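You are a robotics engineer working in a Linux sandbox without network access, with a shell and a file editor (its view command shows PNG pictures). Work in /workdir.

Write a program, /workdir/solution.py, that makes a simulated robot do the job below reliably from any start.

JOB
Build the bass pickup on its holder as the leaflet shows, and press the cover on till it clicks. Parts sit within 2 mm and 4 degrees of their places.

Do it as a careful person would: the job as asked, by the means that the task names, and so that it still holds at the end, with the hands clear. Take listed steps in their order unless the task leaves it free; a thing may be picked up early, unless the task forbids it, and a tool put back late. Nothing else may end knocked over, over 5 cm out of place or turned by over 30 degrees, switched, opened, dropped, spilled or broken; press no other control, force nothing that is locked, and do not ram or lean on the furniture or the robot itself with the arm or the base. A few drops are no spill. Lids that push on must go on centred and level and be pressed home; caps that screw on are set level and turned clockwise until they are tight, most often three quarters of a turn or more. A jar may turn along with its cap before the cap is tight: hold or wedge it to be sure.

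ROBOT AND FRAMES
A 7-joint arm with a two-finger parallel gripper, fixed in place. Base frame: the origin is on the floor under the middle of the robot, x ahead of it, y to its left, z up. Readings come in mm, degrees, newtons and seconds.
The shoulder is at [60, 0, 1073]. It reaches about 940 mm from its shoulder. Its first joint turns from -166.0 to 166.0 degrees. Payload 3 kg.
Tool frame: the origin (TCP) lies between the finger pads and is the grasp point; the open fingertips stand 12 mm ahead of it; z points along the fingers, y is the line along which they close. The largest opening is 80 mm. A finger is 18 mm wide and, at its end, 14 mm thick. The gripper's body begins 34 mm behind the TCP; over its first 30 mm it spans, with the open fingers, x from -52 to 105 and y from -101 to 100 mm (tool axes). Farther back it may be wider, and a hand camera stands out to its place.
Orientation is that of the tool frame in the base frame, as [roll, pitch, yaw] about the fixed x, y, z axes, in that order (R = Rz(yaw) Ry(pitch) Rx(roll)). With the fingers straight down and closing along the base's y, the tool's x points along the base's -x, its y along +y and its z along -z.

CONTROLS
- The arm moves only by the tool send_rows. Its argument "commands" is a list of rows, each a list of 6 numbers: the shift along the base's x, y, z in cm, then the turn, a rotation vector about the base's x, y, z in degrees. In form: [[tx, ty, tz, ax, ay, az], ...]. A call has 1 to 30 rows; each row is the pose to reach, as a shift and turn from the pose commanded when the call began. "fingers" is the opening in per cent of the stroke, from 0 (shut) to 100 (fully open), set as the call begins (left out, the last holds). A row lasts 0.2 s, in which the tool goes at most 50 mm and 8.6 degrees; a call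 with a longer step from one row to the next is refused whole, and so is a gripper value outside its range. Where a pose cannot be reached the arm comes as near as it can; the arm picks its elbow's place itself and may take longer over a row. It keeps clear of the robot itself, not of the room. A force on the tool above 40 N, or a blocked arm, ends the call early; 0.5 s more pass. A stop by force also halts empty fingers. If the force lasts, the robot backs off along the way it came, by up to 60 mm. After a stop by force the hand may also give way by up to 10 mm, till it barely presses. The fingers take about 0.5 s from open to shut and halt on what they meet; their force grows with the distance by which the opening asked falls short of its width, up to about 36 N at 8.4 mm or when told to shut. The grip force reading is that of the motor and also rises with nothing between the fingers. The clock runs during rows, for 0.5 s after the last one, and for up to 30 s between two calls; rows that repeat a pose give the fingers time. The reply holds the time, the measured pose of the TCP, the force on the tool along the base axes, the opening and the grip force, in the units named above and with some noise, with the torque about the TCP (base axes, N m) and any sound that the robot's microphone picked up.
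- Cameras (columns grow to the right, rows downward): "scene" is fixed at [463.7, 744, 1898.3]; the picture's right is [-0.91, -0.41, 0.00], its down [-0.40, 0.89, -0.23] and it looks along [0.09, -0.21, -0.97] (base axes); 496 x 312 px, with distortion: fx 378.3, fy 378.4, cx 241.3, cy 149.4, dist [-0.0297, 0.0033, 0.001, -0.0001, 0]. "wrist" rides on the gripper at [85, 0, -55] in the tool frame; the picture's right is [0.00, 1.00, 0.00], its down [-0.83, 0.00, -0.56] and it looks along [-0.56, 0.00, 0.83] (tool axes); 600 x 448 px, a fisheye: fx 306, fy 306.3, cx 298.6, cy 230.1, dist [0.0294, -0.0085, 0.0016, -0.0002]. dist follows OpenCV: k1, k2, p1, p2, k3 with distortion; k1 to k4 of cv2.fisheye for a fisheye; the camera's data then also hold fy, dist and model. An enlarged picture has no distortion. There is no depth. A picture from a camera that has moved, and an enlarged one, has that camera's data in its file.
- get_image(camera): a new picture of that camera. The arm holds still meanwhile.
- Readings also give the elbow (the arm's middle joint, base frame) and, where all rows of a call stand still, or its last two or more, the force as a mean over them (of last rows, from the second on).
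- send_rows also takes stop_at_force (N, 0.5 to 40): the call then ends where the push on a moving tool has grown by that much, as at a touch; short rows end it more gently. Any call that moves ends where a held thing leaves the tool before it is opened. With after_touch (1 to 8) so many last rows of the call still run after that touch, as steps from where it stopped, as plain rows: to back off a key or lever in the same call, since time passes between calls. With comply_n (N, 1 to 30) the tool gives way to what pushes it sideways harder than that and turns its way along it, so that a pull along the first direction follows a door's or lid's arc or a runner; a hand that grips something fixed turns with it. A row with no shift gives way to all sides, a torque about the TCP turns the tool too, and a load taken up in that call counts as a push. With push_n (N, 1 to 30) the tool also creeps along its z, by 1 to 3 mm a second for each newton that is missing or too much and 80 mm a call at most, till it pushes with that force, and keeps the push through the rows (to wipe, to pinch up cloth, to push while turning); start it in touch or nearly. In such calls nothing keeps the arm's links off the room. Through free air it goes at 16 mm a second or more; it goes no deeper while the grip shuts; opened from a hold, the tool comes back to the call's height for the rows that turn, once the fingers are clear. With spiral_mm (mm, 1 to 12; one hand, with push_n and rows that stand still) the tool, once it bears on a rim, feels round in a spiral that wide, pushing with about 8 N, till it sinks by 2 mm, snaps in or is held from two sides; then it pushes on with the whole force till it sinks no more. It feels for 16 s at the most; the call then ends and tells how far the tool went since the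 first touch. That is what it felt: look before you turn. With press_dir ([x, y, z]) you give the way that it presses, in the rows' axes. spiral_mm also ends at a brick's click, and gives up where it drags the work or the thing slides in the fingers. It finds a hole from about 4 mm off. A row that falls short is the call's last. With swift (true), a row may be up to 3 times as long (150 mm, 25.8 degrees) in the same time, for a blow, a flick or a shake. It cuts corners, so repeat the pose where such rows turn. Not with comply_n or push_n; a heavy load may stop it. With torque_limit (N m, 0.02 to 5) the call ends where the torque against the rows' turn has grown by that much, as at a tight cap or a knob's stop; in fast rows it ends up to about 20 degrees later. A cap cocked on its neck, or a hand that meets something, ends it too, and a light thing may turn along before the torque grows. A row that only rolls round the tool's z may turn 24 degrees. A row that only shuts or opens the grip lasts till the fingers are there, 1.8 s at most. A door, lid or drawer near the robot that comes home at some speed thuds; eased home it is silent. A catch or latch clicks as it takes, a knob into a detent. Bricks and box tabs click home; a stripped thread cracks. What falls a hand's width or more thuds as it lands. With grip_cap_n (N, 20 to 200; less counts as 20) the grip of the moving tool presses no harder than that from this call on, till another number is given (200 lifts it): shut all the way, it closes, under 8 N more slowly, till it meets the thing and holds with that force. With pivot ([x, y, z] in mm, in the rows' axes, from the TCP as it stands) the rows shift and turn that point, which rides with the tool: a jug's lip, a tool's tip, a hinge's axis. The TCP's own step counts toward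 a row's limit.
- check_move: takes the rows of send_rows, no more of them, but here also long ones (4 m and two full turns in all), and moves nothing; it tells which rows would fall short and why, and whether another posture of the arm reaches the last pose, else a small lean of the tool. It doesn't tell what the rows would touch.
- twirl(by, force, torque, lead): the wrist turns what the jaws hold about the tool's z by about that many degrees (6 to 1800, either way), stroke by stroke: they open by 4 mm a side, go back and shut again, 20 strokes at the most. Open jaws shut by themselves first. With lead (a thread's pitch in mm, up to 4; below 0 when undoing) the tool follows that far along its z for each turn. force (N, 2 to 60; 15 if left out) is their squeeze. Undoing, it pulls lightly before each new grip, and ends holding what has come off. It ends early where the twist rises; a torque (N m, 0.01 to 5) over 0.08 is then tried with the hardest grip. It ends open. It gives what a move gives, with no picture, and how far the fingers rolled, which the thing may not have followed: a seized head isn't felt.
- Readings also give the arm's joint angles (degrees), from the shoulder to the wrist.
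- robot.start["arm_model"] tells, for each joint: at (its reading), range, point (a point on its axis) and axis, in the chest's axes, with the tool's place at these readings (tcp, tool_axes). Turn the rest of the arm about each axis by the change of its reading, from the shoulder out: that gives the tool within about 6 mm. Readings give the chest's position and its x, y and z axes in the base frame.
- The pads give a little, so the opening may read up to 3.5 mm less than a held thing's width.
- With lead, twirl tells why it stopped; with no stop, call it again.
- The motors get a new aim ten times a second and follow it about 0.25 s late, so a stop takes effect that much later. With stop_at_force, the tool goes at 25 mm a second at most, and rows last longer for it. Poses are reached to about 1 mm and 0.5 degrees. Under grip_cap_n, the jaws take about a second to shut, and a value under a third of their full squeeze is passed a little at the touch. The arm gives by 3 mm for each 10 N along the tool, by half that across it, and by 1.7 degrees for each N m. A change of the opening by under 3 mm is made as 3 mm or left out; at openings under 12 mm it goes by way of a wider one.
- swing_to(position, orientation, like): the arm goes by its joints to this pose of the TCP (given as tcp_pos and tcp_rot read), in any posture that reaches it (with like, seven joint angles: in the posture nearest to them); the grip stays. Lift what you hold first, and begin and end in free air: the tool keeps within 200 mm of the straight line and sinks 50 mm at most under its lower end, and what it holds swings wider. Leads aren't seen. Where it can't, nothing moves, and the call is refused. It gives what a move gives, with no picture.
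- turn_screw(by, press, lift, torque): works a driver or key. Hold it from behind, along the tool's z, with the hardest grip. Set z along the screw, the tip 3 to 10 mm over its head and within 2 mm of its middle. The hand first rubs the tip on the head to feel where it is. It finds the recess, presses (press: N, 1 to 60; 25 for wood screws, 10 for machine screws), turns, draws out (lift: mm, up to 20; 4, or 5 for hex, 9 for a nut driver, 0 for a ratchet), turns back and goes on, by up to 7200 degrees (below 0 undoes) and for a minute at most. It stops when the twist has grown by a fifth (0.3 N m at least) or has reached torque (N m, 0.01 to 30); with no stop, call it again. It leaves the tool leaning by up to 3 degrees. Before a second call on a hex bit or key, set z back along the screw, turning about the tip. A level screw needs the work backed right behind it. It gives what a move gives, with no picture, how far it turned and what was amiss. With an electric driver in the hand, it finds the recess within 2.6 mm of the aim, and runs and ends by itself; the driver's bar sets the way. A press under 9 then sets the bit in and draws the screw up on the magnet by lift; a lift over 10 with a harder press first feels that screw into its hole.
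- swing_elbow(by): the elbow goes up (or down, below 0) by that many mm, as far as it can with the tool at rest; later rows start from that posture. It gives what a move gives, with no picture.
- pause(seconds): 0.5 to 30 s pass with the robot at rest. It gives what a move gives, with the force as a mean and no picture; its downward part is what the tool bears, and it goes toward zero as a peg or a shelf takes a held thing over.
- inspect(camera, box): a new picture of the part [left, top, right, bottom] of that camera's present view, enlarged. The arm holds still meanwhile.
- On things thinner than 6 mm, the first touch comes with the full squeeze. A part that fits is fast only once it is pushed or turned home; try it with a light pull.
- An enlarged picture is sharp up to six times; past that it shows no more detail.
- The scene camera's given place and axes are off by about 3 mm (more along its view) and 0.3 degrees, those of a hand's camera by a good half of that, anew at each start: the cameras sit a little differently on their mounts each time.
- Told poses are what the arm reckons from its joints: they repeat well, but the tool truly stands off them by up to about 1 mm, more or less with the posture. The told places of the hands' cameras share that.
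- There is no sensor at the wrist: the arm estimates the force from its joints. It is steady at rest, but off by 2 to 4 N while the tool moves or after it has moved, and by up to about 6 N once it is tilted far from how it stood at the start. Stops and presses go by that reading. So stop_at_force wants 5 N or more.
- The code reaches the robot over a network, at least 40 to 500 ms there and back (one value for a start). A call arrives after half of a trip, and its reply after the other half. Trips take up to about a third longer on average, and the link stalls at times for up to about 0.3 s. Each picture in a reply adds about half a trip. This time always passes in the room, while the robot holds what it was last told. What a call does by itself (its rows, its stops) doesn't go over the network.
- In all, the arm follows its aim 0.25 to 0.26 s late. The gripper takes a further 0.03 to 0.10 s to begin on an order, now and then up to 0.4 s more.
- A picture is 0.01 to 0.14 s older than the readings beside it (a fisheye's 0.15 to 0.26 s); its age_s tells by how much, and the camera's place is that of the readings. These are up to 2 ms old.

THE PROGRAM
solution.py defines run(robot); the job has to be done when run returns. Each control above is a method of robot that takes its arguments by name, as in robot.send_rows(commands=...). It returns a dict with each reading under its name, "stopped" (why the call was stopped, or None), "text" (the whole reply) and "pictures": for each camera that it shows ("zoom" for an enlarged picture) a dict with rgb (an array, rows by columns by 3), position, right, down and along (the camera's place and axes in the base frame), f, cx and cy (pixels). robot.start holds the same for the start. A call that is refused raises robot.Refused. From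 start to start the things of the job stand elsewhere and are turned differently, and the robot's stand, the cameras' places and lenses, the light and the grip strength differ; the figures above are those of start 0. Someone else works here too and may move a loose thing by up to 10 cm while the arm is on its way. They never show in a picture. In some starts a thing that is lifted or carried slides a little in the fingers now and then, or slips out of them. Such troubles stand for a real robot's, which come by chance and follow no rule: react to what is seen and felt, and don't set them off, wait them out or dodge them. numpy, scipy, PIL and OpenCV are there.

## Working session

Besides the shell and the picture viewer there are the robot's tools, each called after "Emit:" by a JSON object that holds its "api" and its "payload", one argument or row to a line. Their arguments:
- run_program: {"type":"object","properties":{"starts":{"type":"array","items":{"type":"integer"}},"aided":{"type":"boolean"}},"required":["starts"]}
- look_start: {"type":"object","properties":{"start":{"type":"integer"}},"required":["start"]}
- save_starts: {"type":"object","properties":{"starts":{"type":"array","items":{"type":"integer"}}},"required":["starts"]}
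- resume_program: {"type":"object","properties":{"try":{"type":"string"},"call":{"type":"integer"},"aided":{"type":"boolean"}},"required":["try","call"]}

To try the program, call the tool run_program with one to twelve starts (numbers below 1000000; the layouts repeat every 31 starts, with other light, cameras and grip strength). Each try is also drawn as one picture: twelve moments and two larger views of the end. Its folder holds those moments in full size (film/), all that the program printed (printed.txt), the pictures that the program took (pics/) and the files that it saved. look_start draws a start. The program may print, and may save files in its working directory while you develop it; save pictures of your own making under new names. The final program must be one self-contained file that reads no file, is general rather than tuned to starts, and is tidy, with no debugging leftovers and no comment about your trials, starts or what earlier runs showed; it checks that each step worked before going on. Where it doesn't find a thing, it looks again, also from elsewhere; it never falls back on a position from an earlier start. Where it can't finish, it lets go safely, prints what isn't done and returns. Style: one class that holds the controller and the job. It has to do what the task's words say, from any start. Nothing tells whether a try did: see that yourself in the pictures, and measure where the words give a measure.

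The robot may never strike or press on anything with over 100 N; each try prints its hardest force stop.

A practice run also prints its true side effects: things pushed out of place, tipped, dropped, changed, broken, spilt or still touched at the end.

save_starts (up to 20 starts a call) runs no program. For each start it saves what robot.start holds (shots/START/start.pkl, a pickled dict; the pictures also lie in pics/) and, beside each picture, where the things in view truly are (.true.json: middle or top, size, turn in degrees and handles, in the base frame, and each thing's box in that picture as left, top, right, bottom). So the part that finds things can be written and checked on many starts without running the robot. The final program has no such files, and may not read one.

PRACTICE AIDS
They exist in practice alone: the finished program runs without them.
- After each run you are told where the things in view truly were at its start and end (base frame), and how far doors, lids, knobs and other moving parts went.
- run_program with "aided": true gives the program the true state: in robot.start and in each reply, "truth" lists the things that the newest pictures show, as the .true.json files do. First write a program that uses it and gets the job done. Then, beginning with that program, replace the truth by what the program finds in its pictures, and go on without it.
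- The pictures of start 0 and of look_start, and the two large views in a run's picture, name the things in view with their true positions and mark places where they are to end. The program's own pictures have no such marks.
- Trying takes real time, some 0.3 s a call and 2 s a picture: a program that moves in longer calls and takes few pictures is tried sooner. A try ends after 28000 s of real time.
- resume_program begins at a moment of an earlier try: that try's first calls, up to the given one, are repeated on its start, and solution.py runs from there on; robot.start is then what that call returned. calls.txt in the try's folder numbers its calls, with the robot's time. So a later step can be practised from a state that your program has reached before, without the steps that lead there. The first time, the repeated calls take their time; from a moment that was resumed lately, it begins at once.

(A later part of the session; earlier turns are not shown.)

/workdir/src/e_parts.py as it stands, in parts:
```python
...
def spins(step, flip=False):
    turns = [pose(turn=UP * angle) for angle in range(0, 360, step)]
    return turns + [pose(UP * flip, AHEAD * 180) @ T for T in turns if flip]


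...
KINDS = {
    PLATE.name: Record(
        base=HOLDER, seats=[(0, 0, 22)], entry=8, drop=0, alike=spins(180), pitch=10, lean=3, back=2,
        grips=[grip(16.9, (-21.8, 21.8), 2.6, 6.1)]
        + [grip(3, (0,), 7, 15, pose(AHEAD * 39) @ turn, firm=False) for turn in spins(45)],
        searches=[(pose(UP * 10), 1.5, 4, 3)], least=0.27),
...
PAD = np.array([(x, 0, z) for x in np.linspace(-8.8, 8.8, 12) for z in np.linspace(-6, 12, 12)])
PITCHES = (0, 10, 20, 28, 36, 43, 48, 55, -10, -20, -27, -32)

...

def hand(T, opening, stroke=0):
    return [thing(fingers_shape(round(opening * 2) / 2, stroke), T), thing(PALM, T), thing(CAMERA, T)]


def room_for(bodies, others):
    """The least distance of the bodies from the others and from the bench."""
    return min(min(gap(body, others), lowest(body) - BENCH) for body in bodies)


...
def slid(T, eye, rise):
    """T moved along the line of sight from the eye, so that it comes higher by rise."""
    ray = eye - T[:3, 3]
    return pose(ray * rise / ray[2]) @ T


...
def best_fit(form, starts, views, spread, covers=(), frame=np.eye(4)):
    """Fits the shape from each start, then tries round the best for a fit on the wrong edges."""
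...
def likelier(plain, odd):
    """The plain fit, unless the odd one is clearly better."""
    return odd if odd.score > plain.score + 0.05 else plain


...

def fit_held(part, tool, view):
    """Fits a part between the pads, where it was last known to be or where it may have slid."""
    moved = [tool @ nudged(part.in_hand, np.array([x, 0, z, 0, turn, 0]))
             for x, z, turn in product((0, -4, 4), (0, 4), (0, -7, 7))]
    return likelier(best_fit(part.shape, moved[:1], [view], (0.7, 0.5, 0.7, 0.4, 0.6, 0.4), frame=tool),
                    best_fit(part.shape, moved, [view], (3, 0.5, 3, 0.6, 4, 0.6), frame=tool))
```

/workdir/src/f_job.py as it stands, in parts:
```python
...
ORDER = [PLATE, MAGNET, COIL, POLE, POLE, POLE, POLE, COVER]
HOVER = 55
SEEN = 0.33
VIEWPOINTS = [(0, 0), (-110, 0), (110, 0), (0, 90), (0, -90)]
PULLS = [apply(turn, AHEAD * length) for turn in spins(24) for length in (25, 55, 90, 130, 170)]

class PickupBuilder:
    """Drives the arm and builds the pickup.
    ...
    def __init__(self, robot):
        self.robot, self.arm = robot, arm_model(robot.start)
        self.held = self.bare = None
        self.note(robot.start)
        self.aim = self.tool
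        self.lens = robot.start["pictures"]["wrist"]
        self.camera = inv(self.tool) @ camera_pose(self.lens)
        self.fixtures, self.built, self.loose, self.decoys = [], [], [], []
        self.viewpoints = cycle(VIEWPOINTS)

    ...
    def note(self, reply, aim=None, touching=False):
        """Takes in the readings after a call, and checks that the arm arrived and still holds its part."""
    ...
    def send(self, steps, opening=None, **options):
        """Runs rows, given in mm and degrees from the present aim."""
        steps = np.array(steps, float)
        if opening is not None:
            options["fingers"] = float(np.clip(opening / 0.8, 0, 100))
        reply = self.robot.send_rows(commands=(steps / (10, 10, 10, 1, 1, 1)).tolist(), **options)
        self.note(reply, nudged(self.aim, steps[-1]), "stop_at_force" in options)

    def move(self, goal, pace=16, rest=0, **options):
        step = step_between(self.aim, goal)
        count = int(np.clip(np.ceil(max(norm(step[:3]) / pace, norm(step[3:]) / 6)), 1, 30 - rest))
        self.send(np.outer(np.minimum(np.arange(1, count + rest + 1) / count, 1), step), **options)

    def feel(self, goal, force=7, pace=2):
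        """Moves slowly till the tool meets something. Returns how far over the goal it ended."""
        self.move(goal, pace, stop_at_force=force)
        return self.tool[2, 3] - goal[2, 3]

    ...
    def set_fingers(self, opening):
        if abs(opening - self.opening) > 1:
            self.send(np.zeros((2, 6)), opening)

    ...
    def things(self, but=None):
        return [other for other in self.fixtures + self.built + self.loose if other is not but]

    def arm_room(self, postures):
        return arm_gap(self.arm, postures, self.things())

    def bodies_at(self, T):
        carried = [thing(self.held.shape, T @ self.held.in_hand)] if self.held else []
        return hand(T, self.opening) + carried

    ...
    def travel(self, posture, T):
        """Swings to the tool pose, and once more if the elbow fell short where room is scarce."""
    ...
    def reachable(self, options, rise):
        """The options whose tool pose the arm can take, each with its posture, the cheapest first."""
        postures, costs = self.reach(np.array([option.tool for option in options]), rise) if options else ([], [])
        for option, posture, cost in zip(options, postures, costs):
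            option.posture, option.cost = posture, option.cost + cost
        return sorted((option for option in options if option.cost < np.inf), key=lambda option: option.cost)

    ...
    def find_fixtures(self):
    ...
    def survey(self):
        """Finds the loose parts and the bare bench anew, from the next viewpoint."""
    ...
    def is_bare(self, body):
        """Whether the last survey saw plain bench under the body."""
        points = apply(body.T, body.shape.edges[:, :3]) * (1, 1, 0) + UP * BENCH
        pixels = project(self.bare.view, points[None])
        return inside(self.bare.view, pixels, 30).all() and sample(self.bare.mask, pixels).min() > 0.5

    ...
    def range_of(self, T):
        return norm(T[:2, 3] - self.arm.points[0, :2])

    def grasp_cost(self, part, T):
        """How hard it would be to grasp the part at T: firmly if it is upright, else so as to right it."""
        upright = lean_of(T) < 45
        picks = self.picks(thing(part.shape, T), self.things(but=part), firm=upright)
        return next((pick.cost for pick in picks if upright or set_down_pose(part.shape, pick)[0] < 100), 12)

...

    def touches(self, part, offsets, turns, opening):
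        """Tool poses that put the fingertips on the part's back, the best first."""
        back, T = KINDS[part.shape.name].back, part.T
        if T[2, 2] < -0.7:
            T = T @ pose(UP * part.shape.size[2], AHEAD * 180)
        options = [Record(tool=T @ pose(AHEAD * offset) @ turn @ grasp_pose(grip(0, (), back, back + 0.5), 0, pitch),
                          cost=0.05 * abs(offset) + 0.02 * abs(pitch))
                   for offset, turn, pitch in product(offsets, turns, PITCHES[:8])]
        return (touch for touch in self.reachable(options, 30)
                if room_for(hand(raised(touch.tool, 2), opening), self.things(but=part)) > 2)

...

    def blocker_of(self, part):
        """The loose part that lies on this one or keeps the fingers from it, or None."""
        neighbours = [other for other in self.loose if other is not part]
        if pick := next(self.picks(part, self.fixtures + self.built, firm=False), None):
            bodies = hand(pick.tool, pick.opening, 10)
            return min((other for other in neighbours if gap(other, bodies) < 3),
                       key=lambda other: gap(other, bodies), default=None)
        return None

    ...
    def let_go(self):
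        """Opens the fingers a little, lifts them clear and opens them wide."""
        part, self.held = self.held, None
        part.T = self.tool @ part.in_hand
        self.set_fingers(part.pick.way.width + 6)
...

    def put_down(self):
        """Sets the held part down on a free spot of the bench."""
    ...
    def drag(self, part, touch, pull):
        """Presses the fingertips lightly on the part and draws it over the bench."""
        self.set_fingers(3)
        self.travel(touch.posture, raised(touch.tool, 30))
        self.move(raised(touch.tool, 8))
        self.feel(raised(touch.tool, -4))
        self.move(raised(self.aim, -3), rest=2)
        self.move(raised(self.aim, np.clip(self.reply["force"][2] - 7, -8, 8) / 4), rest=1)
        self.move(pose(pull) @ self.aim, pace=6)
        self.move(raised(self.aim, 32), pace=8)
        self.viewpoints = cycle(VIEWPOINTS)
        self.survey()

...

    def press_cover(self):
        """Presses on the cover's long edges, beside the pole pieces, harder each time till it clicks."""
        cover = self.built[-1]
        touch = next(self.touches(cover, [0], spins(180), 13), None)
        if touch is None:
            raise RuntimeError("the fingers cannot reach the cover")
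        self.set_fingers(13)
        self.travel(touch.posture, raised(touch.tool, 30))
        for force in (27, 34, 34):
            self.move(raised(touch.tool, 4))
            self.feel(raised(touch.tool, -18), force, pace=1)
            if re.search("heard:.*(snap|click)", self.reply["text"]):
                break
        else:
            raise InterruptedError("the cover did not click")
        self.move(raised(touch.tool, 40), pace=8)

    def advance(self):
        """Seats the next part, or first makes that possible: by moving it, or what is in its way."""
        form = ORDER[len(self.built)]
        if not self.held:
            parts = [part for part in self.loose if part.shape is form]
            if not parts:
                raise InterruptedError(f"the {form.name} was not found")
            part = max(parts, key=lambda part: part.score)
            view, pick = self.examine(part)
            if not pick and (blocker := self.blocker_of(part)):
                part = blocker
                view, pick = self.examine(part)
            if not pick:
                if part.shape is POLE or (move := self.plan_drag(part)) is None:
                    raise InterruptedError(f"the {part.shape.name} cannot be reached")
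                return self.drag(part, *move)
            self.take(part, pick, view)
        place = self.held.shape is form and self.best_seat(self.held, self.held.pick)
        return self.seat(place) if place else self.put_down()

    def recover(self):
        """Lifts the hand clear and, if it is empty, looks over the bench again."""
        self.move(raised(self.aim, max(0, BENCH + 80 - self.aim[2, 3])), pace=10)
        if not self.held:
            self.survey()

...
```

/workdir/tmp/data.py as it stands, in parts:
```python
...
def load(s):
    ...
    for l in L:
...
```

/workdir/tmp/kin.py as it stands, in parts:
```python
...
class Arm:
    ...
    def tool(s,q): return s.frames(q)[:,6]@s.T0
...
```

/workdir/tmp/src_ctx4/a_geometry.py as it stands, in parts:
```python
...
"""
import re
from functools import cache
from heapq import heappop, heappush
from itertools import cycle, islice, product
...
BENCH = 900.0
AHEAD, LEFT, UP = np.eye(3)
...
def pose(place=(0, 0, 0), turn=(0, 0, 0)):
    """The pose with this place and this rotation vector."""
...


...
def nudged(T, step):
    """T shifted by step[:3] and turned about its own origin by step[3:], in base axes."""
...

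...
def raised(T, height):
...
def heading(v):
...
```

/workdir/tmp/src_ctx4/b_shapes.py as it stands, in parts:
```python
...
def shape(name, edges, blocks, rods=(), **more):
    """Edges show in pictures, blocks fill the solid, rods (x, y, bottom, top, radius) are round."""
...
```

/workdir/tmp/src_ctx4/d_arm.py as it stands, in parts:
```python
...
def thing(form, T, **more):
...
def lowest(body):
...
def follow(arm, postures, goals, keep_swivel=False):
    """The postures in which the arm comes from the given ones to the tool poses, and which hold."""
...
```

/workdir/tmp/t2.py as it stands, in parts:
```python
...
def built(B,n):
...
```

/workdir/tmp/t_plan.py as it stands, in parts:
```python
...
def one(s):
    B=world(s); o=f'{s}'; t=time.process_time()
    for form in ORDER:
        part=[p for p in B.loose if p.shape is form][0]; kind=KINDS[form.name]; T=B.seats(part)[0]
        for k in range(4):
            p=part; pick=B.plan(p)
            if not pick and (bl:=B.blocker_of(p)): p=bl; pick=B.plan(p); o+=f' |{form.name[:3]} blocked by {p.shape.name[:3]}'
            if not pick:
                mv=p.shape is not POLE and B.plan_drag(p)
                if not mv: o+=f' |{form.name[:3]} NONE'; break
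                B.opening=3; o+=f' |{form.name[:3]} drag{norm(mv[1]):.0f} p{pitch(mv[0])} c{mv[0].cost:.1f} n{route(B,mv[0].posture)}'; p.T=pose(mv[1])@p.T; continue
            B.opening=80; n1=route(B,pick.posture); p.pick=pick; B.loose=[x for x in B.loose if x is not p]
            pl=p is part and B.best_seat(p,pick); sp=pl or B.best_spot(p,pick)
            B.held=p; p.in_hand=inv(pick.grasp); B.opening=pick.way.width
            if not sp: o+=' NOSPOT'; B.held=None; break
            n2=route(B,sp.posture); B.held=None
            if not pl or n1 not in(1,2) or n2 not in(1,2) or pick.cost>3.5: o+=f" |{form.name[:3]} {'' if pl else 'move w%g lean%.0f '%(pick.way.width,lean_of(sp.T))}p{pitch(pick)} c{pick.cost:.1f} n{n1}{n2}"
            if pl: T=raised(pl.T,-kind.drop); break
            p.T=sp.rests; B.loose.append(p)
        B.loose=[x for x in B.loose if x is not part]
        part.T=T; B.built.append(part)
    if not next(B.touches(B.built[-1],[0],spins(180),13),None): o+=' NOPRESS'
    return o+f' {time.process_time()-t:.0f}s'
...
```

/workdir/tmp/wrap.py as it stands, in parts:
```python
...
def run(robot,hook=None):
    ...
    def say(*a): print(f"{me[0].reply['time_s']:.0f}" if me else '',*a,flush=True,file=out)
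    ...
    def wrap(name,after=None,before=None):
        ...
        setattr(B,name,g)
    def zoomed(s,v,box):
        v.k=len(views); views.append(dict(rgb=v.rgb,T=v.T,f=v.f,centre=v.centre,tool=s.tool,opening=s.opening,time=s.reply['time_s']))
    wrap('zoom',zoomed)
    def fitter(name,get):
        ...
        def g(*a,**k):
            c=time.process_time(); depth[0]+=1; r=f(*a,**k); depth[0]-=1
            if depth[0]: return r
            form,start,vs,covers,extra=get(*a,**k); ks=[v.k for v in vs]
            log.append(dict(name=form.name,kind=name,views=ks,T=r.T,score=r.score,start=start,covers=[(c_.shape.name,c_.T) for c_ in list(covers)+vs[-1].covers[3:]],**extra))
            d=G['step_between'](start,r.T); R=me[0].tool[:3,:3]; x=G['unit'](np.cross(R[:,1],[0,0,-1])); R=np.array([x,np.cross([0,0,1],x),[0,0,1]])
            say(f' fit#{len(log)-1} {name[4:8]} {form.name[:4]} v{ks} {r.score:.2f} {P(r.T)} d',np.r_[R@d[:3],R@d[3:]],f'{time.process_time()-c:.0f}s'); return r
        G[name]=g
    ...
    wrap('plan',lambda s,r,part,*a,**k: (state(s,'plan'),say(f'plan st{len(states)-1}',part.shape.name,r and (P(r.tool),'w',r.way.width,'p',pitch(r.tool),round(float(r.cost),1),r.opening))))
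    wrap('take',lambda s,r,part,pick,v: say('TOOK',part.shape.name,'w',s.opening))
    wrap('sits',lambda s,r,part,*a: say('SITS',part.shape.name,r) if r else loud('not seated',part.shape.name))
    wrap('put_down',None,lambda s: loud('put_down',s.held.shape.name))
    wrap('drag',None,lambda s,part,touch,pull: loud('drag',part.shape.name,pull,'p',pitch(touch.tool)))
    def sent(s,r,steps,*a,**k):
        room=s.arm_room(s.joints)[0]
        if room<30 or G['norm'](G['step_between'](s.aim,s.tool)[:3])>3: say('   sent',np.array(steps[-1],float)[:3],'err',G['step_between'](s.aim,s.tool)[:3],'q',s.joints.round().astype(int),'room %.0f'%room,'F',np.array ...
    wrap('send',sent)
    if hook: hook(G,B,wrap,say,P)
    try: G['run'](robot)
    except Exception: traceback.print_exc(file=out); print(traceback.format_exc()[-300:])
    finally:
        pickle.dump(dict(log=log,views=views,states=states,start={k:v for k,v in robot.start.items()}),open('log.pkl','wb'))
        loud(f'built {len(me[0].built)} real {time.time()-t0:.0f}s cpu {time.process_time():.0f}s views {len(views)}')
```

```bash
cd /workdir && python - <<'E'
p='src/f_job.py'; s=open(p).read()
a=s.index('    def touches(self'); b=s.index('    def blocker_of(self')
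s=s[:a]+'''    def touches(self, part, offsets, turns, sides, opening):
        """Tool poses that put the fingertips on the part's back, the best first."""
        T = part.T @ pose(UP * part.shape.size[2], AHEAD * 180) if part.T[2, 2] < -0.7 else part.T
        options = [Record(tool=T @ pose((offset, 0, KINDS[part.shape.name].back)) @ turn @ tip_pose(pitch, side),
                          cost=0.03 * abs(offset) + 0.02 * pitch)
                   for offset, turn, side, pitch in product(offsets, turns, sides, (0, 10, 22, 35, 47, 60))]
        return (touch for touch in self.reachable(options, 20)
                if room_for(hand(raised(touch.tool, 2), opening), self.things(but=part)) > 2)

    def plan_drag(self, part):
        """A touch and a pull that bring the part within the hand's reach, or nearer to it."""
        others, drags = self.things(but=part), []
        offsets = np.array([0, -0.4, 0.4, -0.8, 0.8]) * part.shape.size[0]
        touches = list(islice(self.touches(part, offsets, spins(12), SIDES, 80), 40))
        least = min(4, gap(thing(part.shape, raised(part.T, 2)), others) - 1)
        for pull in PULLS if touches else ():
            path = [thing(part.shape, pose(pull * share + UP * 2) @ part.T) for share in np.linspace(0.1, 1, 10)]
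            if min(gap(body, others) for body in path) < least or not self.is_bare(path[-1]):
                continue
            if touch := self.touch_for(pull, touches, others):
                cost = self.grasp_cost(part, pose(pull) @ part.T) + 0.3 * touch.cost
                drags.append((cost + 0.02 * self.range_of(path[-1].T), len(drags), touch, pull))
        return min(drags)[2:] if drags else None

    def touch_for(self, pull, touches, others):
        """The first of the touches from which arm and hand can make the pull, or None."""
        paths = np.array([[pose(pull * share + UP * 2) @ touch.tool for share in np.linspace(0.2, 1, 5)]
                          for touch in touches])
        starts = np.repeat([touch.posture for touch in touches], 5, 0)
        postures, reached = follow(self.arm, starts, np.concatenate(paths))
        clear = (reached & (self.arm_room(postures) > 4)).reshape(-1, 5).all(1)
        return next((touch for touch, path, usable in zip(touches, paths, clear)
                     if usable and all(room_for(hand(T, 80), others) > 2 for T in path)), None)

'''+s[b:]
s=s.replace('''        self.set_fingers(3)
        self.travel(touch.posture, raised(touch.tool, 30))
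        self.move(raised(touch.tool, 8))
''','''        self.travel(touch.posture, raised(touch.tool, 20))
        self.move(raised(touch.tool, 8))
''').replace("self.move(raised(self.aim, 32), pace=8)\n        self.viewpoints","self.move(raised(self.aim, 22), pace=8)\n        self.viewpoints")
s=s.replace("self.touches(cover, [0], spins(180), 13)","self.touches(cover, [0], spins(180), [0], 13)").replace('''        self.set_fingers(13)
        self.travel(touch.posture, raised(touch.tool, 30))''','''        self.set_fingers(13)
        self.travel(touch.posture, raised(touch.tool, 20))''')
s=s.replace('"""Presses the fingertips lightly on the part and draws it over the bench."""','"""Presses one fingertip lightly on the part and draws it over the bench."""')
open(p,'w').write(s)
p='src/e_parts.py'; s=open(p).read()
s=s.replace('''def hand(T, opening''','''def tip_pose(pitch, side):
    """The tool's pose that rests both fingertips (side 0), or one of the open hand, on the origin."""
    return DOWN @ pose(turn=AHEAD * 3 * side) @ pose(turn=LEFT * pitch) @ pose((8.8 * (pitch > 0), -51 * side, -12))


def hand(T, opening''').replace("PITCHES = (0, 10, 20, 28, 36, 43, 48, 55, -10, -20, -27, -32)","PITCHES = (-32, -27, -20, -10, 0, 10, 20, 28, 36, 43, 48, 55)")
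open(p,'w').write(s)
p='tmp/t_plan.py'; s=open(p).read()
s=s.replace("spins(180),13)","spins(180),[0],13)").replace("B.opening=3; o+=f' |{form.name[:3]} drag{norm(mv[1]):.0f} p{pitch(mv[0])} c{mv[0].cost:.1f}","B.opening=80; o+=f' |{form.name[:3]} drag{norm(mv[1]):.0f} p{pitch(mv[0])} r{B.arm_room(mv[0].posture)[0]:.0f}")
open(p,'w').write(s)
E
cd tmp; time python t_plan.py 6 19 27 25 11 12 14 0 4 29
```

```text
6 |coi drag170 p0 r33 n1 |cov drag130 p47 r16 n1 46s
19 |mag move w64 lean0 p36 c7.2 n31 |coi drag55 p35 r24 n2 |coi p-20 c5.0 n21 39s
27 |mag move w64 lean0 p20 c0.7 n11 |coi drag130 p35 r46 n2 |pol move w9.5 lean90 p28 c0.9 n21 |pol move w9.5 lean11 p-27 c3.8 n22 |cov drag130 p47 r17 n2 80s
25 |mag move w12.5 lean0 p20 c1.4 n11 |coi drag55 p47 r11 n3 |coi p36 c3.6 n11 32s
11 |cov drag130 p47 r27 n3 36s
12 |cov drag130 p35 r34 n2 36s
14 |cov drag130 p35 r30 n2 36s
0 |coi drag90 p10 r49 n2 34s
4 |coi p28 c6.3 n32 29s
29 |cov drag170 p0 r50 n2 34s
real	3m47.363s
user	6m44.121s
sys	0m2.133s
```

```bash
cd /workdir && tail -32 runs/017_start21/log.txt | cut -c1-170; grep -A14 "SITS cover" runs/017_start17/log.txt | cut -c1-170
```

```text
283   feel left -0.2 F [ 0.  -0.6 -0.1]
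286 TOOK cover w 29.8
289   swing [467.4 491.3 986.3 h179.9 t170.1] [ 66  25 -20  97  17  67  39] off [-2.  2.] room [117. 117.]
290  fit#51 held cove v[44] 0.38 [466.1 491.5 964.0 h-179.9 t0.4] d [ 0.7 -0.4  0.2  0.1  0.1  0.1] 1s
290  fit#52 _fit coil v[44] 0.51 [467.0 463.0 929.6 h-179.9 t0.3] d [-0.2  0.4  0.3  0.  -0.   0.2] 0s
294  fit#53 held cove v[45] 0.43 [466.7 463.0 948.1 h-179.9 t0.4] d [-0.   0.2 -0.1 -0.1 -0.1  0. ] 1s
294  fit#54 _fit coil v[44, 45] 0.48 [467.0 463.0 929.7 h-179.9 t0.3] d [ 0.  -0.   0.1  0.   0.   0. ] 0s
298   lined [0.08, 0.22, -0.03, 0.15, 0.04, -0.03] calls 2
302   feel left 1.8 F [-1.  -1.2  4.2]
306  fit#55 rest cove v[46] 0.59 [467.0 463.1 924.5 h-179.9 t0.0] d [ 0.  -0.1  0.8  0.2 -0.1 -0. ] 1s
306 SITS cover True
310   swing [466.9 463.1 989.9 h-179.9 t180.0] [ 49  16   0 109   0  54  49] off [-1.  1.] room [143. 142.]
311   stop [467.3 463.5 960.4] F [-0.2 -1.4  2.2] w 13.0 stopped in row 17: the force on the tool changed by as much as was asked; the commanded po
315   feel left 18.5 F [-0.2 -1.4  2.2]
316   stop [466.7 462.8 959.5] F [-1.3 -2.9  4.8] w 13.0 stopped in row 20: the force on the tool changed by as much as was asked; the commanded po heard: snap
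321   feel left 17.6 F [-1.3 -2.9  4.8]
322   stop [466.6 463.3 959.4] F [-0.7 -1.1  5. ] w 13.0 stopped in row 22: the force on the tool changed by as much as was asked; the commanded po
327   feel left 17.5 F [-0.7 -1.1  5. ]
Traceback (most recent call last):
  File "/workdir/tmp/wrap.py", line 64, in run
    try: G['run'](robot)
         ~~~~~~~~^^^^^^^
  File "program.py", line 1373, in run
    PickupBuilder(robot).build()
    ~~~~~~~~~~~~~~~~~~~~~~~~~~^^
  File "program.py", line 1367, in build
    self.press_cover()
    ~~~~~~~~~~~~~~~~^^
  File "program.py", line 1320, in press_cover
    raise InterruptedError("the cover did not click")
InterruptedError: the cover did not click
327 !! built 8 real 449s cpu 50s views 47
513 SITS cover True
517   swing [404.5 497.5 989.4 h135.8 t180.0] [ 55  15   0 112   0  54 100] off [ 0. -0.] room [152. 151.]
518   stop [405.3 497.9 959.9] F [-0.5 -0.7  3.3] w 13.3 stopped in row 15: the force on the tool changed by as much as was asked; the commanded po
522   feel left 18.5 F [-0.5 -0.7  3.3]
523   stop [404.1 497.5 959. ] F [-1.6 -1.4  3.7] w 13.3 stopped in row 19: the force on the tool changed by as much as was asked; the commanded po heard: snap
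527   feel left 17.6 F [-1.6 -1.4  3.7]
528   stop [404.3 497.2 958.6] F [-2.  -1.9  4.2] w 13.6 stopped in row 22: the force on the tool changed by as much as was asked; the commanded po
533   feel left 17.2 F [-2.  -1.9  4.2]
Traceback (most recent call last):
  File "/workdir/tmp/wrap.py", line 64, in run
    try: G['run'](robot)
         ~~~~~~~~^^^^^^^
  File "program.py", line 1373, in run
    PickupBuilder(robot).build()
    ~~~~~~~~~~~~~~~~~~~~~~~~~~^^
```

```bash
cd /workdir && python - <<'E'
p='src/f_job.py'; s=open(p).read()
a=s.index('    def press_cover(self'); b=s.index('    def advance(self')
s=s[:a]+'''    def press_cover(self):
        """Presses on the cover's long edges, beside the pole pieces, harder each time till it clicks."""
        touch = next(self.touches(self.built[-1], [0], spins(180), [0], 13), None)
        if touch is None:
            raise RuntimeError("the fingers cannot reach the cover")
        self.set_fingers(13)
        self.travel(touch.posture, raised(touch.tool, 20))
        for force in (32, 35, 38):
            self.move(raised(touch.tool, 4))
            self.feel(raised(touch.tool, -20), force, pace=1)
            if self.clicked:
                return
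        self.move(raised(touch.tool, 25), pace=8)
        self.loose.append(self.built.pop())
        print("Trying again: the cover did not click.")

'''+s[b:]
a=s.index('    def recover(self')
s=s[:a]+'''    def lift(self):
        self.move(raised(self.aim, max(0, BENCH + 95 - self.aim[2, 3])), pace=10)

    def recover(self):
        """Lifts the hand clear and, if it is empty, looks over the bench anew."""
        self.lift()
        if not self.fixtures:
            self.find_fixtures()
        if not self.held:
            self.survey()
        self.mishap = None

    def withdraw(self):
        """Sets down whatever is still held, and takes the open hand clear."""
        with suppress(InterruptedError, RuntimeError):
            if self.held:
                self.put_down()
        with suppress(InterruptedError):
            if self.held:
                self.feel(raised(self.aim, BENCH - lowest(self.bodies_at(self.aim)[-1])), pace=5)
                self.let_go()
        with suppress(InterruptedError):
            self.lift()
            self.set_fingers(80)

    def build(self):
        """Works on till the cover clicks, or till many steps in a row have brought nothing."""
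        best = idle = 0
        while not self.clicked:
            try:
                if self.mishap or self.bare is None:
                    self.recover()
                if len(self.built) < len(ORDER):
                    self.advance()
                else:
                    self.press_cover()
            except InterruptedError as mishap:
                print(f"Trying again: {mishap}.")
                self.mishap = mishap
            idle += 1
            if len(self.built) > best:
                best, idle, self.viewpoints = len(self.built), 0, cycle(VIEWPOINTS)
            if idle == PATIENCE:
                raise RuntimeError(self.mishap or "the next part does not go into its seat")

    def run(self):
        try:
            self.build()
            print("The pickup is built, and its cover has clicked home.")
        except RuntimeError as trouble:
            left = [f"seat the {form.name}" for form in ORDER[len(self.built):]] + ["press the cover home"]
            print(f"Giving up: {trouble}. Not done: {', '.join(left)}.")
        self.withdraw()


def run(robot):
    PickupBuilder(robot).run()
'''
s=s.replace("        self.held = self.bare = None\n        self.note(robot.start)","        self.held = self.bare = self.mishap = None\n        self.clicked = False\n        self.note(robot.start)")
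s=s.replace("        self.fixtures, self.built, self.loose, self.decoys = [], [], [], []\n","        self.fixtures, self.built, self.loose, self.decoys = [], [], [], []\n")
s=s.replace('''            self.feel(raised(touch.tool, -20), force, pace=1)
''','''            self.feel(raised(touch.tool, -20), force, pace=1)
            self.clicked = bool(re.search("heard:.*(snap|click)", self.reply["text"]))
''')
s=s.replace("SEEN = 0.33\n","SEEN = 0.33\nPATIENCE = 14\n")
s=s.replace('''        reply = self.robot.send_rows(commands=(steps / (10, 10, 10, 1, 1, 1)).tolist(), **options)
''','''        try:
            reply = self.robot.send_rows(commands=(steps / (10, 10, 10, 1, 1, 1)).tolist(), **options)
        except self.robot.Refused as refusal:
            raise InterruptedError(f"a move was refused: {refusal}") from refusal
''')
open(p,'w').write(s)
p='src/a_geometry.py'; s=open(p).read()
s=s.replace("import re\n","import re\nfrom contextlib import suppress\n")
open(p,'w').write(s)
p='src/e_parts.py'; s=open(p).read()
a=s.index('def fit_held(')
s=s[:a]+'''def fit_held(part, tool, view):
    """Fits a part between the pads, where it was last known to be or where it may have slid."""
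    T, frame, play = tool @ part.in_hand, pose(turn=UP * (heading(tool[:3, 1]) - 90)), part.shape.size[0] / 16
    slipped = [nudged(T, np.r_[frame[:3, 0] * along - UP * down, tool[:3, 1] * turn])
               for along, down, turn in product((0, -play, play), (0, 4), (0, -7, 7))]
    return likelier(best_fit(part.shape, [T], [view], (0.7, 0.5, 0.7, 0.4, 0.6, 0.4), frame=frame),
                    best_fit(part.shape, slipped, [view], (0.5 + play, 0.5, 3, 0.6, 4, 0.6), frame=frame))
'''
open(p,'w').write(s)
p='tmp/wrap.py'; s=open(p).read()
s=s.replace("    def zoomed(s,v,box):\n        v.k=len(views); views.append(dict(","""    last=[None]; ins=robot.inspect
    def inspect(**k):
        r=ins(**k); last[0]=r.get('truth'); return r
    robot.inspect=inspect
    NAMES={'baseplate':'pickup baseplate','magnet':'bar magnet','coil':'wound coil','pole piece':'pole piece','cover':'pickup cover'}
    def err(form,T,k,R):
        c=[np.array(t['centre']) for t in views[k]['truth'] or [] if t['name']==NAMES.get(form.name) and 'centre' in t]
        if not c: return ''
        m=G['middle'](form,T); return 'E '+str(R@min((m-x for x in c),key=G['norm']))
    def zoomed(s,v,box):
        v.k=len(views); views.append(dict(truth=last[0],""")
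s=s.replace("np.r_[R@d[:3],R@d[3:]],f'{time.process_time()-c:.0f}s')","np.r_[R@d[:3],R@d[3:]],err(form,r.T,ks[-1],R))")
s=s.replace("    wrap('send',sent)\n","    wrap('send',sent)\n    wrap('advance',None,lambda s: say('-- advance',len(s.built)))\n")
open(p,'w').write(s)
E
cat > solution.py <<'E'
import sys
sys.path.insert(0, '/workdir/tmp')
from wrap import run
E
python -c "
import json;print(json.load(open('/workdir/shots/0/pics/000_scene.true.json')))" | cut -c1-700; cd tmp; python t_plan.py 21
```

```text
{'time_s': 0.0, 'things': [{'name': 'pickup baseplate', 'centre': [411.0, 430.0, 925.0], 'size': [116.0, 33.0, 16.0], 'yaw': -70.0, 'tilt': 0, 'foot_top_z': [917.0, 933.0], 'box': [298, 116, 312, 158]}, {'name': 'bar magnet', 'centre': [650.0, 438.0, 903.0], 'size': [64.0, 12.0, 6.0], 'yaw': -113.0, 'tilt': 0, 'foot_top_z': [900.0, 906.0], 'box': [214, 97, 234, 115]}, {'name': 'wound coil', 'centre': [713.0, 399.0, 907.0], 'size': [86.0, 25.0, 14.0], 'yaw': -5.0, 'tilt': 0, 'foot_top_z': [900.0, 914.0], 'box': [194, 74, 223, 95]}, {'name': 'pole piece', 'centre': [566.0, 560.0, 915.0], 'size': [10.0, 10.0, 19.0], 'yaw': -12.0, 'tilt': 0, 'foot_top_z': [906.0, 925.0]}, {'name': 'pole piece', 
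21 19s
```

Emit:
{"api": "run_program", "payload": {
  "starts": [65,68,70,73,81,89],
  "aided": true
}}

```text
start 65: the program ran to its end; ended at 346 s after 237 calls; force stops 0; side effects: none; picture: runs/019_start65/film.png
truly, at the start (base frame, mm): pickup baseplate middle [311.0, 563.0, 919.0], turned 24.0 degrees; bar magnet middle [492.0, 537.0, 903.0], turned -175.0 degrees; wound coil middle [622.0, 491.0, 907.0], turned -22.0 degrees; pole piece middle [616.0, 403.0, 909.0], turned -10.0 degrees; pole piece middle [558.0, 438.0, 909.0], turned -63.0 degrees; pole piece middle [413.0, 328.0, 909.0], turned 111.0 degrees; pole piece middle [472.0, 343.0, 909.0], turned 115.0 degrees; pickup cover middle [722.0, 366.0, 912.0], turned 172.0 degrees; leaflet middle [455.0, 208.0, 1033.0], turned 180.0 degrees; pickup parts board middle [326.0, 468.0, 908.0], turned -174.0 degrees; outer handscrew handle middle [845.0, 273.0, 926.0], turned to -0.0 degrees (shut 0.0, open 360.0)
truly, at the end (base frame, mm): pickup baseplate middle [465.0, 463.0, 930.0], turned 0.0 degrees; wound coil middle [465.0, 463.0, 937.0], turned 0.0 degrees; pole piece middle [494.0, 462.0, 940.0], turned 5.0 degrees; pole piece middle [475.0, 463.0, 940.0], turned -78.0 degrees; pole piece middle [456.0, 463.0, 940.0], turned 170.0 degrees; pole piece middle [437.0, 463.0, 940.0], turned 160.0 degrees; pickup cover middle [465.0, 463.0, 936.0], turned -180.0 degrees; pickup parts board middle [326.0, 468.0, 908.0], turned -174.0 degrees; leaflet middle [455.0, 208.0, 1033.0], turned 180.0 degrees; blue bar clamp handle middle [458.0, 609.0, 747.0], turned to -0.0 degrees (shut 0.0, open 360.0); blue bar clamp jaw middle [515.0, 610.0, 734.0], slid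 to 0.0 (shut 0.0, open 420.0); fret spacing card middle [848.0, 451.0, 902.0], turned 118.0 degrees; blue bar clamp middle [640.0, 610.0, 734.0], turned -180.0 degrees; grey bar clamp handle middle [438.0, 619.0, 608.0], turned to 0.0 degrees (shut 0.0, open 360.0); outer handscrew handle middle [845.0, 273.0, 926.0], turned to -0.0 degrees (shut 0.0, open 360.0); grey bar clamp jaw middle [495.0, 620.0, 594.0], slid to 0.0 (shut 0.0, open 420.0)
truly, parts that move: outer handscrew handle turns from 0 (shut) to 360 (open) degrees: -0 at the start, -0 to -0 on the way, -0 at the end; blue bar clamp handle turns from 0 (shut) to 360 (open) degrees: -0 at the start, -0 to -0 on the way, -0 at the end; blue bar clamp jaw slides from 0 (shut) to 420 (open) mm: 0 at the start, 0 to 0 on the way, 0 at the end; grey bar clamp handle turns from 0 (shut) to 360 (open) degrees: 0 at the start, 0 to 0 on the way, 0 at the end; grey bar clamp jaw slides from 0 (shut) to 420 (open) mm: 0 at the start, 0 to 0 on the way, 0 at the end; handscrew jaw turns from -12 (shut) to 38 (open) degrees: -0 at the start, -0 to -0 on the way, -0 at the end; inner handscrew handle turns from 0 (shut) to 360 (open) degrees: -0 at the start, -0 to -0 on the way, -0 at the end
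343 The pickup is built, and its cover has clicked home.
346 built 8 real 564s cpu 90s views 47

start 68: the program ran to its end; ended at 568 s after 400 calls; force stops 0; side effects: none; picture: runs/019_start68/film.png
truly, at the start (base frame, mm): pickup baseplate middle [280.0, 672.0, 925.0], turned -83.0 degrees; bar magnet middle [507.0, 542.0, 903.0], turned 144.0 degrees; wound coil middle [618.0, 542.0, 907.0], turned 142.0 degrees; pole piece middle [412.0, 687.0, 905.0], turned 1.0 degrees; pickup cover middle [600.0, 690.0, 912.0], turned 138.0 degrees; leaflet middle [405.0, 358.0, 1033.0], turned 180.0 degrees
truly, at the end (base frame, mm): pickup baseplate middle [415.0, 612.0, 930.0], turned 180.0 degrees; wound coil middle [415.0, 612.0, 937.0], turned 180.0 degrees; pole piece middle [387.0, 612.0, 940.0], turned -62.0 degrees; pickup cover middle [562.0, 628.0, 915.0], turned 137.0 degrees; leaflet middle [406.0, 358.0, 1033.0], turned -180.0 degrees; outer handscrew handle middle [795.0, 423.0, 926.0], turned to -0.0 degrees (shut 0.0, open 360.0)
truly, parts that move: blue bar clamp handle turns from 0 (shut) to 360 (open) degrees: -0 at the start, -0 to -0 on the way, -0 at the end; blue bar clamp jaw slides from 0 (shut) to 420 (open) mm: 0 at the start, 0 to 0 on the way, 0 at the end; blue bar clamp pad slides from 0 (shut) to 25 (open) mm: -0 at the start, -0 to -0 on the way, -0 at the end; grey bar clamp handle turns from 0 (shut) to 360 (open) degrees: 0 at the start, 0 to 0 on the way, 0 at the end; grey bar clamp jaw slides from 0 (shut) to 420 (open) mm: 0 at the start, 0 to 0 on the way, 0 at the end; outer handscrew handle turns from 0 (shut) to 360 (open) degrees: -0 at the start, -0 to -0 on the way, -0 at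 the end; handscrew jaw turns from -12 (shut) to 38 (open) degrees: -0 at the start, -0 to -0 on the way, -0 at the end; inner handscrew handle turns from 0 (shut) to 360 (open) degrees: -0 at the start, -0 to -0 on the way, -0 at the end
108 drag coil [-166.3  -35.3    0. ] p 0
340 put_down pole piece
408 drag cover [ -65.  -112.6    0. ] p 47
449 Trying again: the cover was not found.
458 Trying again: the cover was not found.
467 Trying again: the cover was not found.
476 Trying again: the cover was not found.
486 Trying again: the cover was not found.
497 Trying again: the cover was not found.
505 Trying again: the cover was not found.
515 Trying again: the cover was not found.
524 Trying again: the cover was not found.
536 Trying again: the cover was not found.
547 Trying again: the cover was not found.
555 Trying again: the cover was not found.
565 Trying again: the cover was not found.
565 Giving up: the cover was not found. Not done: seat the cover, press the cover home.
568 built 7 real 866s cpu 150s views 103

start 70: the program ran to its end; ended at 589 s after 307 calls; force stops 0; side effects: none; picture: runs/019_start70/film.png
truly, at the start (base frame, mm): pickup baseplate middle [377.0, 672.0, 913.0], turned -30.0 degrees; bar magnet middle [284.0, 597.0, 920.0], turned -90.0 degrees; wound coil middle [556.0, 663.0, 907.0], turned 18.0 degrees; pole piece middle [383.0, 543.0, 905.0], turned 91.0 degrees; pickup cover middle [640.0, 491.0, 912.0], turned -23.0 degrees; leaflet middle [458.0, 310.0, 1033.0], turned 180.0 degrees; pickup parts board middle [315.0, 562.0, 908.0], turned 180.0 degrees
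truly, at the end (base frame, mm): pickup baseplate middle [466.0, 562.0, 930.0], turned 180.0 degrees; wound coil middle [466.0, 562.0, 937.0], turned 0.0 degrees; pole piece middle [456.0, 562.0, 940.0], turned 80.0 degrees; pole piece middle [475.0, 562.0, 940.0], turned -25.0 degrees; pole piece middle [495.0, 562.0, 940.0], turned 151.0 degrees; pole piece middle [437.0, 562.0, 940.0], turned -13.0 degrees; pickup cover middle [466.0, 562.0, 936.0], turned 0.0 degrees; pickup parts board middle [315.0, 562.0, 908.0], turned 180.0 degrees; leaflet middle [458.0, 310.0, 1033.0], turned 180.0 degrees; blue bar clamp handle middle [459.0, 709.0, 747.0], turned to -0.0 degrees (shut 0.0, open 360.0); blue bar clamp pad middle [554.0, 709.0, 747.0], slid to -0.0 (shut 0.0, open 25.0); blue bar clamp jaw middle [515.0, 709.0, 734.0], slid to 0.0 (shut 0.0, open 420.0); fret spacing card middle [849.0, 551.0, 902.0], turned 118.0 degrees; blue bar clamp middle [640.0, 709.0, 734.0], turned 180.0 degrees; grey bar clamp handle middle [439.0, 719.0, 608.0], turned to 0.0 degrees (shut 0.0, open 360.0); outer handscrew handle middle [845.0, 373.0, 926.0], turned to -0.0 degrees (shut 0.0, open 360.0)
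truly, parts that move: blue bar clamp handle turns from 0 (shut) to 360 (open) degrees: -0 at the start, -0 to -0 on the way, -0 at the end; blue bar clamp jaw slides from 0 (shut) to 420 (open) mm: 0 at the start, 0 to 0 on the way, 0 at the end; blue bar clamp pad slides from 0 (shut) to 25 (open) mm: -0 at the start, -0 to -0 on the way, -0 at the end; grey bar clamp handle turns from 0 (shut) to 360 (open) degrees: 0 at the start, 0 to 0 on the way, 0 at the end; grey bar clamp jaw slides from 0 (shut) to 420 (open) mm: 0 at the start, 0 to 0 on the way, 0 at the end; outer handscrew handle turns from 0 (shut) to 360 (open) degrees: -0 at the start, -0 to -0 on the way, -0 at the end; handscrew jaw turns from -12 (shut) to 38 (open) degrees: -0 at the start, -0 to -0 on the way, -0 at the end
70 put_down baseplate
229 Trying again: a swing was refused: it found no way there; nothing moved.
445 put_down pole piece
586 The pickup is built, and its cover has clicked home.
589 built 8 real 846s cpu 127s views 59

start 73: the program ran to its end; ended at 553 s after 359 calls; force stops 0; side effects: none; picture: runs/019_start73/film.png
truly, at the start (base frame, mm): pickup baseplate middle [326.0, 449.0, 925.0], turned 136.0 degrees; bar magnet middle [434.0, 588.0, 903.0], turned -68.0 degrees; wound coil middle [680.0, 437.0, 907.0], turned -26.0 degrees; pole piece middle [442.0, 390.0, 909.0], turned 17.0 degrees; pole piece middle [593.0, 450.0, 909.0], turned 142.0 degrees; pole piece middle [614.0, 377.0, 909.0], turned 112.0 degrees; pole piece middle [558.0, 568.0, 909.0], turned 124.0 degrees; pickup cover middle [759.0, 543.0, 912.0], turned 119.0 degrees; pickup parts board middle [350.0, 499.0, 908.0], turned 178.0 degrees; leaflet middle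 [505.0, 258.0, 1033.0], turned 180.0 degrees
truly, at the end (base frame, mm): pickup baseplate middle [516.0, 512.0, 930.0], turned 180.0 degrees; wound coil middle [516.0, 512.0, 937.0], turned 0.0 degrees; pole piece middle [488.0, 513.0, 940.0], turned 77.0 degrees; pole piece middle [544.0, 512.0, 940.0], turned 64.0 degrees; pickup cover middle [691.0, 497.0, 915.0], turned 120.0 degrees; leaflet middle [505.0, 258.0, 1033.0], turned 180.0 degrees
truly, parts that move: blue bar clamp handle turns from 0 (shut) to 360 (open) degrees: -0 at the start, -0 to -0 on the way, -0 at the end; blue bar clamp jaw slides from 0 (shut) to 420 (open) mm: 0 at the start, 0 to 0 on the way, 0 at the end; blue bar clamp pad slides from 0 (shut) to 25 (open) mm: -0 at the start, -0 to -0 on the way, -0 at the end; grey bar clamp handle turns from 0 (shut) to 360 (open) degrees: 0 at the start, 0 to 0 on the way, 0 at the end; grey bar clamp jaw slides from 0 (shut) to 420 (open) mm: 0 at the start, 0 to 0 on the way, 0 at the end; outer handscrew handle turns from 0 (shut) to 360 (open) degrees: -0 at the start, -0 to -0 on the way, -0 at the end; handscrew jaw turns from -12 (shut) to 38 (open) degrees: -0 at the start, -0 to -0 on the way, -0 at the end
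335 drag cover [-105.2  -76.4    0. ] p 47
383 Trying again: the cover was not found.
398 Trying again: the cover was not found.
413 Trying again: the cover was not found.
428 Trying again: the cover was not found.
443 Trying again: the cover was not found.
452 Trying again: the cover was not found.
467 Trying again: the cover was not found.
482 Trying again: the cover was not found.
497 Trying again: the cover was not found.
512 Trying again: the cover was not found.
521 Trying again: the cover was not found.
536 Trying again: the cover was not found.
551 Trying again: the cover was not found.
551 Giving up: the cover was not found. Not done: seat the cover, press the cover home.
553 built 7 real 833s cpu 120s views 95

start 81: the program ran to its end; ended at 576 s after 299 calls; force stops 0; side effects: none; picture: runs/019_start81/film.png
truly, at the start (base frame, mm): pickup baseplate middle [303.0, 621.0, 925.0], turned -91.0 degrees; bar magnet middle [523.0, 696.0, 903.0], turned 95.0 degrees; wound coil middle [616.0, 669.0, 907.0], turned 87.0 degrees; pole piece middle [329.0, 716.0, 909.0], turned -143.0 degrees; pickup cover middle [527.0, 595.0, 912.0], turned 101.0 degrees; pickup parts board middle [284.0, 587.0, 908.0], turned 179.0 degrees; leaflet middle [398.0, 357.0, 1033.0], turned -179.0 degrees
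truly, at the end (base frame, mm): pickup baseplate middle [415.0, 612.0, 930.0], turned 180.0 degrees; wound coil middle [416.0, 613.0, 937.0], turned 0.0 degrees; pole piece middle [425.0, 613.0, 940.0], turned -118.0 degrees; pole piece middle [387.0, 613.0, 940.0], turned -159.0 degrees; pole piece middle [444.0, 612.0, 940.0], turned -48.0 degrees; pole piece middle [406.0, 612.0, 940.0], turned 124.0 degrees; pickup cover middle [415.0, 612.0, 936.0], turned -180.0 degrees; pickup parts board middle [284.0, 587.0, 908.0], turned 179.0 degrees; leaflet middle [398.0, 357.0, 1033.0], turned -179.0 degrees; blue bar clamp handle middle [409.0, 759.0, 747.0], turned to -0.0 degrees (shut 0.0, open 360.0); blue bar clamp pad middle [505.0, 759.0, 747.0], slid to -0.0 (shut 0.0, open 25.0); blue bar clamp jaw middle [465.0, 759.0, 734.0], slid to 0.0 (shut 0.0, open 420.0); fret spacing card middle [799.0, 601.0, 902.0], turned 118.0 degrees; blue bar clamp middle [590.0, 759.0, 734.0], turned 180.0 degrees; grey bar clamp handle middle [389.0, 769.0, 608.0], turned to 0.0 degrees (shut 0.0, open 360.0); outer handscrew handle middle [795.0, 423.0, 926.0], turned to -0.0 degrees (shut 0.0, open 360.0)
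truly, parts that move: blue bar clamp handle turns from 0 (shut) to 360 (open) degrees: -0 at the start, -0 to -0 on the way, -0 at the end; blue bar clamp jaw slides from 0 (shut) to 420 (open) mm: 0 at the start, 0 to 0 on the way, 0 at the end; blue bar clamp pad slides from 0 (shut) to 25 (open) mm: -0 at the start, -0 to -0 on the way, -0 at the end; grey bar clamp handle turns from 0 (shut) to 360 (open) degrees: 0 at the start, 0 to 0 on the way, 0 at the end; grey bar clamp jaw slides from 0 (shut) to 420 (open) mm: 0 at the start, 0 to 0 on the way, 0 at the end; outer handscrew handle turns from 0 (shut) to 360 (open) degrees: -0 at the start, -0 to -0 on the way, -0 at the end; handscrew jaw turns from -12 (shut) to 38 (open) degrees: -0 at the start, -0 to -0 on the way, -0 at the end
118 put_down magnet
186 drag coil [-27.5 -47.6   0. ] p 35
573 The pickup is built, and its cover has clicked home.
576 built 8 real 811s cpu 117s views 57

start 89: the program ran to its end; ended at 927 s after 448 calls; force stops 0; side effects: none; picture: runs/019_start89/film.png
truly, at the start (base frame, mm): pickup baseplate middle [584.0, 430.0, 908.0], turned 179.0 degrees; bar magnet middle [313.0, 420.0, 906.0], turned -57.0 degrees; wound coil middle [729.0, 490.0, 907.0], turned 102.0 degrees; pole piece middle [399.0, 379.0, 909.0], turned -126.0 degrees; pole piece middle [381.0, 554.0, 918.0], turned 92.0 degrees; pole piece middle [403.0, 597.0, 905.0], turned 117.0 degrees; pickup cover middle [769.0, 595.0, 912.0], turned 145.0 degrees; leaflet middle [505.0, 258.0, 1033.0], turned 180.0 degrees; pickup parts board middle [356.0, 530.0, 908.0], turned -172.0 degrees
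truly, at the end (base frame, mm): pickup baseplate middle [515.0, 512.0, 930.0], turned 180.0 degrees; wound coil middle [516.0, 512.0, 937.0], turned 180.0 degrees; pole piece middle [506.0, 512.0, 940.0], turned -10.0 degrees; pole piece middle [487.0, 512.0, 940.0], turned 77.0 degrees; pole piece middle [544.0, 512.0, 940.0], turned -84.0 degrees; pole piece middle [525.0, 512.0, 940.0], turned 140.0 degrees; pickup cover middle [751.0, 576.0, 915.0], turned 133.0 degrees; leaflet middle [505.0, 258.0, 1033.0], turned 180.0 degrees; outer handscrew handle middle [895.0, 323.0, 926.0], turned to -0.0 degrees (shut 0.0, open 360.0)
truly, parts that move: blue bar clamp pad slides from 0 (shut) to 25 (open) mm: -0 at the start, -0 to -0 on the way, -0 at the end; blue bar clamp jaw slides from 0 (shut) to 420 (open) mm: 0 at the start, 0 to 0 on the way, 0 at the end; blue bar clamp handle turns from 0 (shut) to 360 (open) degrees: -0 at the start, -0 to -0 on the way, -0 at the end; outer handscrew handle turns from 0 (shut) to 360 (open) degrees: -0 at the start, -0 to -0 on the way, -0 at the end; grey bar clamp pad slides from 0 (shut) to 25 (open) mm: 0 at the start, 0 to 0 on the way, 0 at the end; grey bar clamp handle turns from 0 (shut) to 360 (open) degrees: 0 at the start, 0 to 0 on the way, 0 at the end; grey bar clamp jaw slides from 0 (shut) to 420 (open) mm: 0 at the start, 0 to 0 on the way, 0 at the end; handscrew jaw turns from -12 (shut) to 38 (open) degrees: -0 at the start, -0 to -0 on the way, -0 at the end
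129 put_down magnet
201 drag coil [-105.2  -76.4    0. ] p 35
452 put_down pole piece
501 put_down pole piece
644 drag cover [-105.2  -76.4    0. ] p 47
696 Trying again: the cover was not found.
716 Trying again: the cover was not found.
736 Trying again: the cover was not found.
756 Trying again: the cover was not found.
776 Trying again: the cover was not found.
791 Trying again: the cover was not found.
811 Trying again: the cover was not found.
830 Trying again: the cover was not found.
850 Trying again: the cover was not found.
870 Trying again: the cover was not found.
884 Trying again: the cover was not found.
904 Trying again: the cover was not found.
924 Trying again: the cover was not found.
924 Giving up: the cover was not found. Not done: seat the cover, press the cover home.
927 built 7 real 1258s cpu 174s views 109
```

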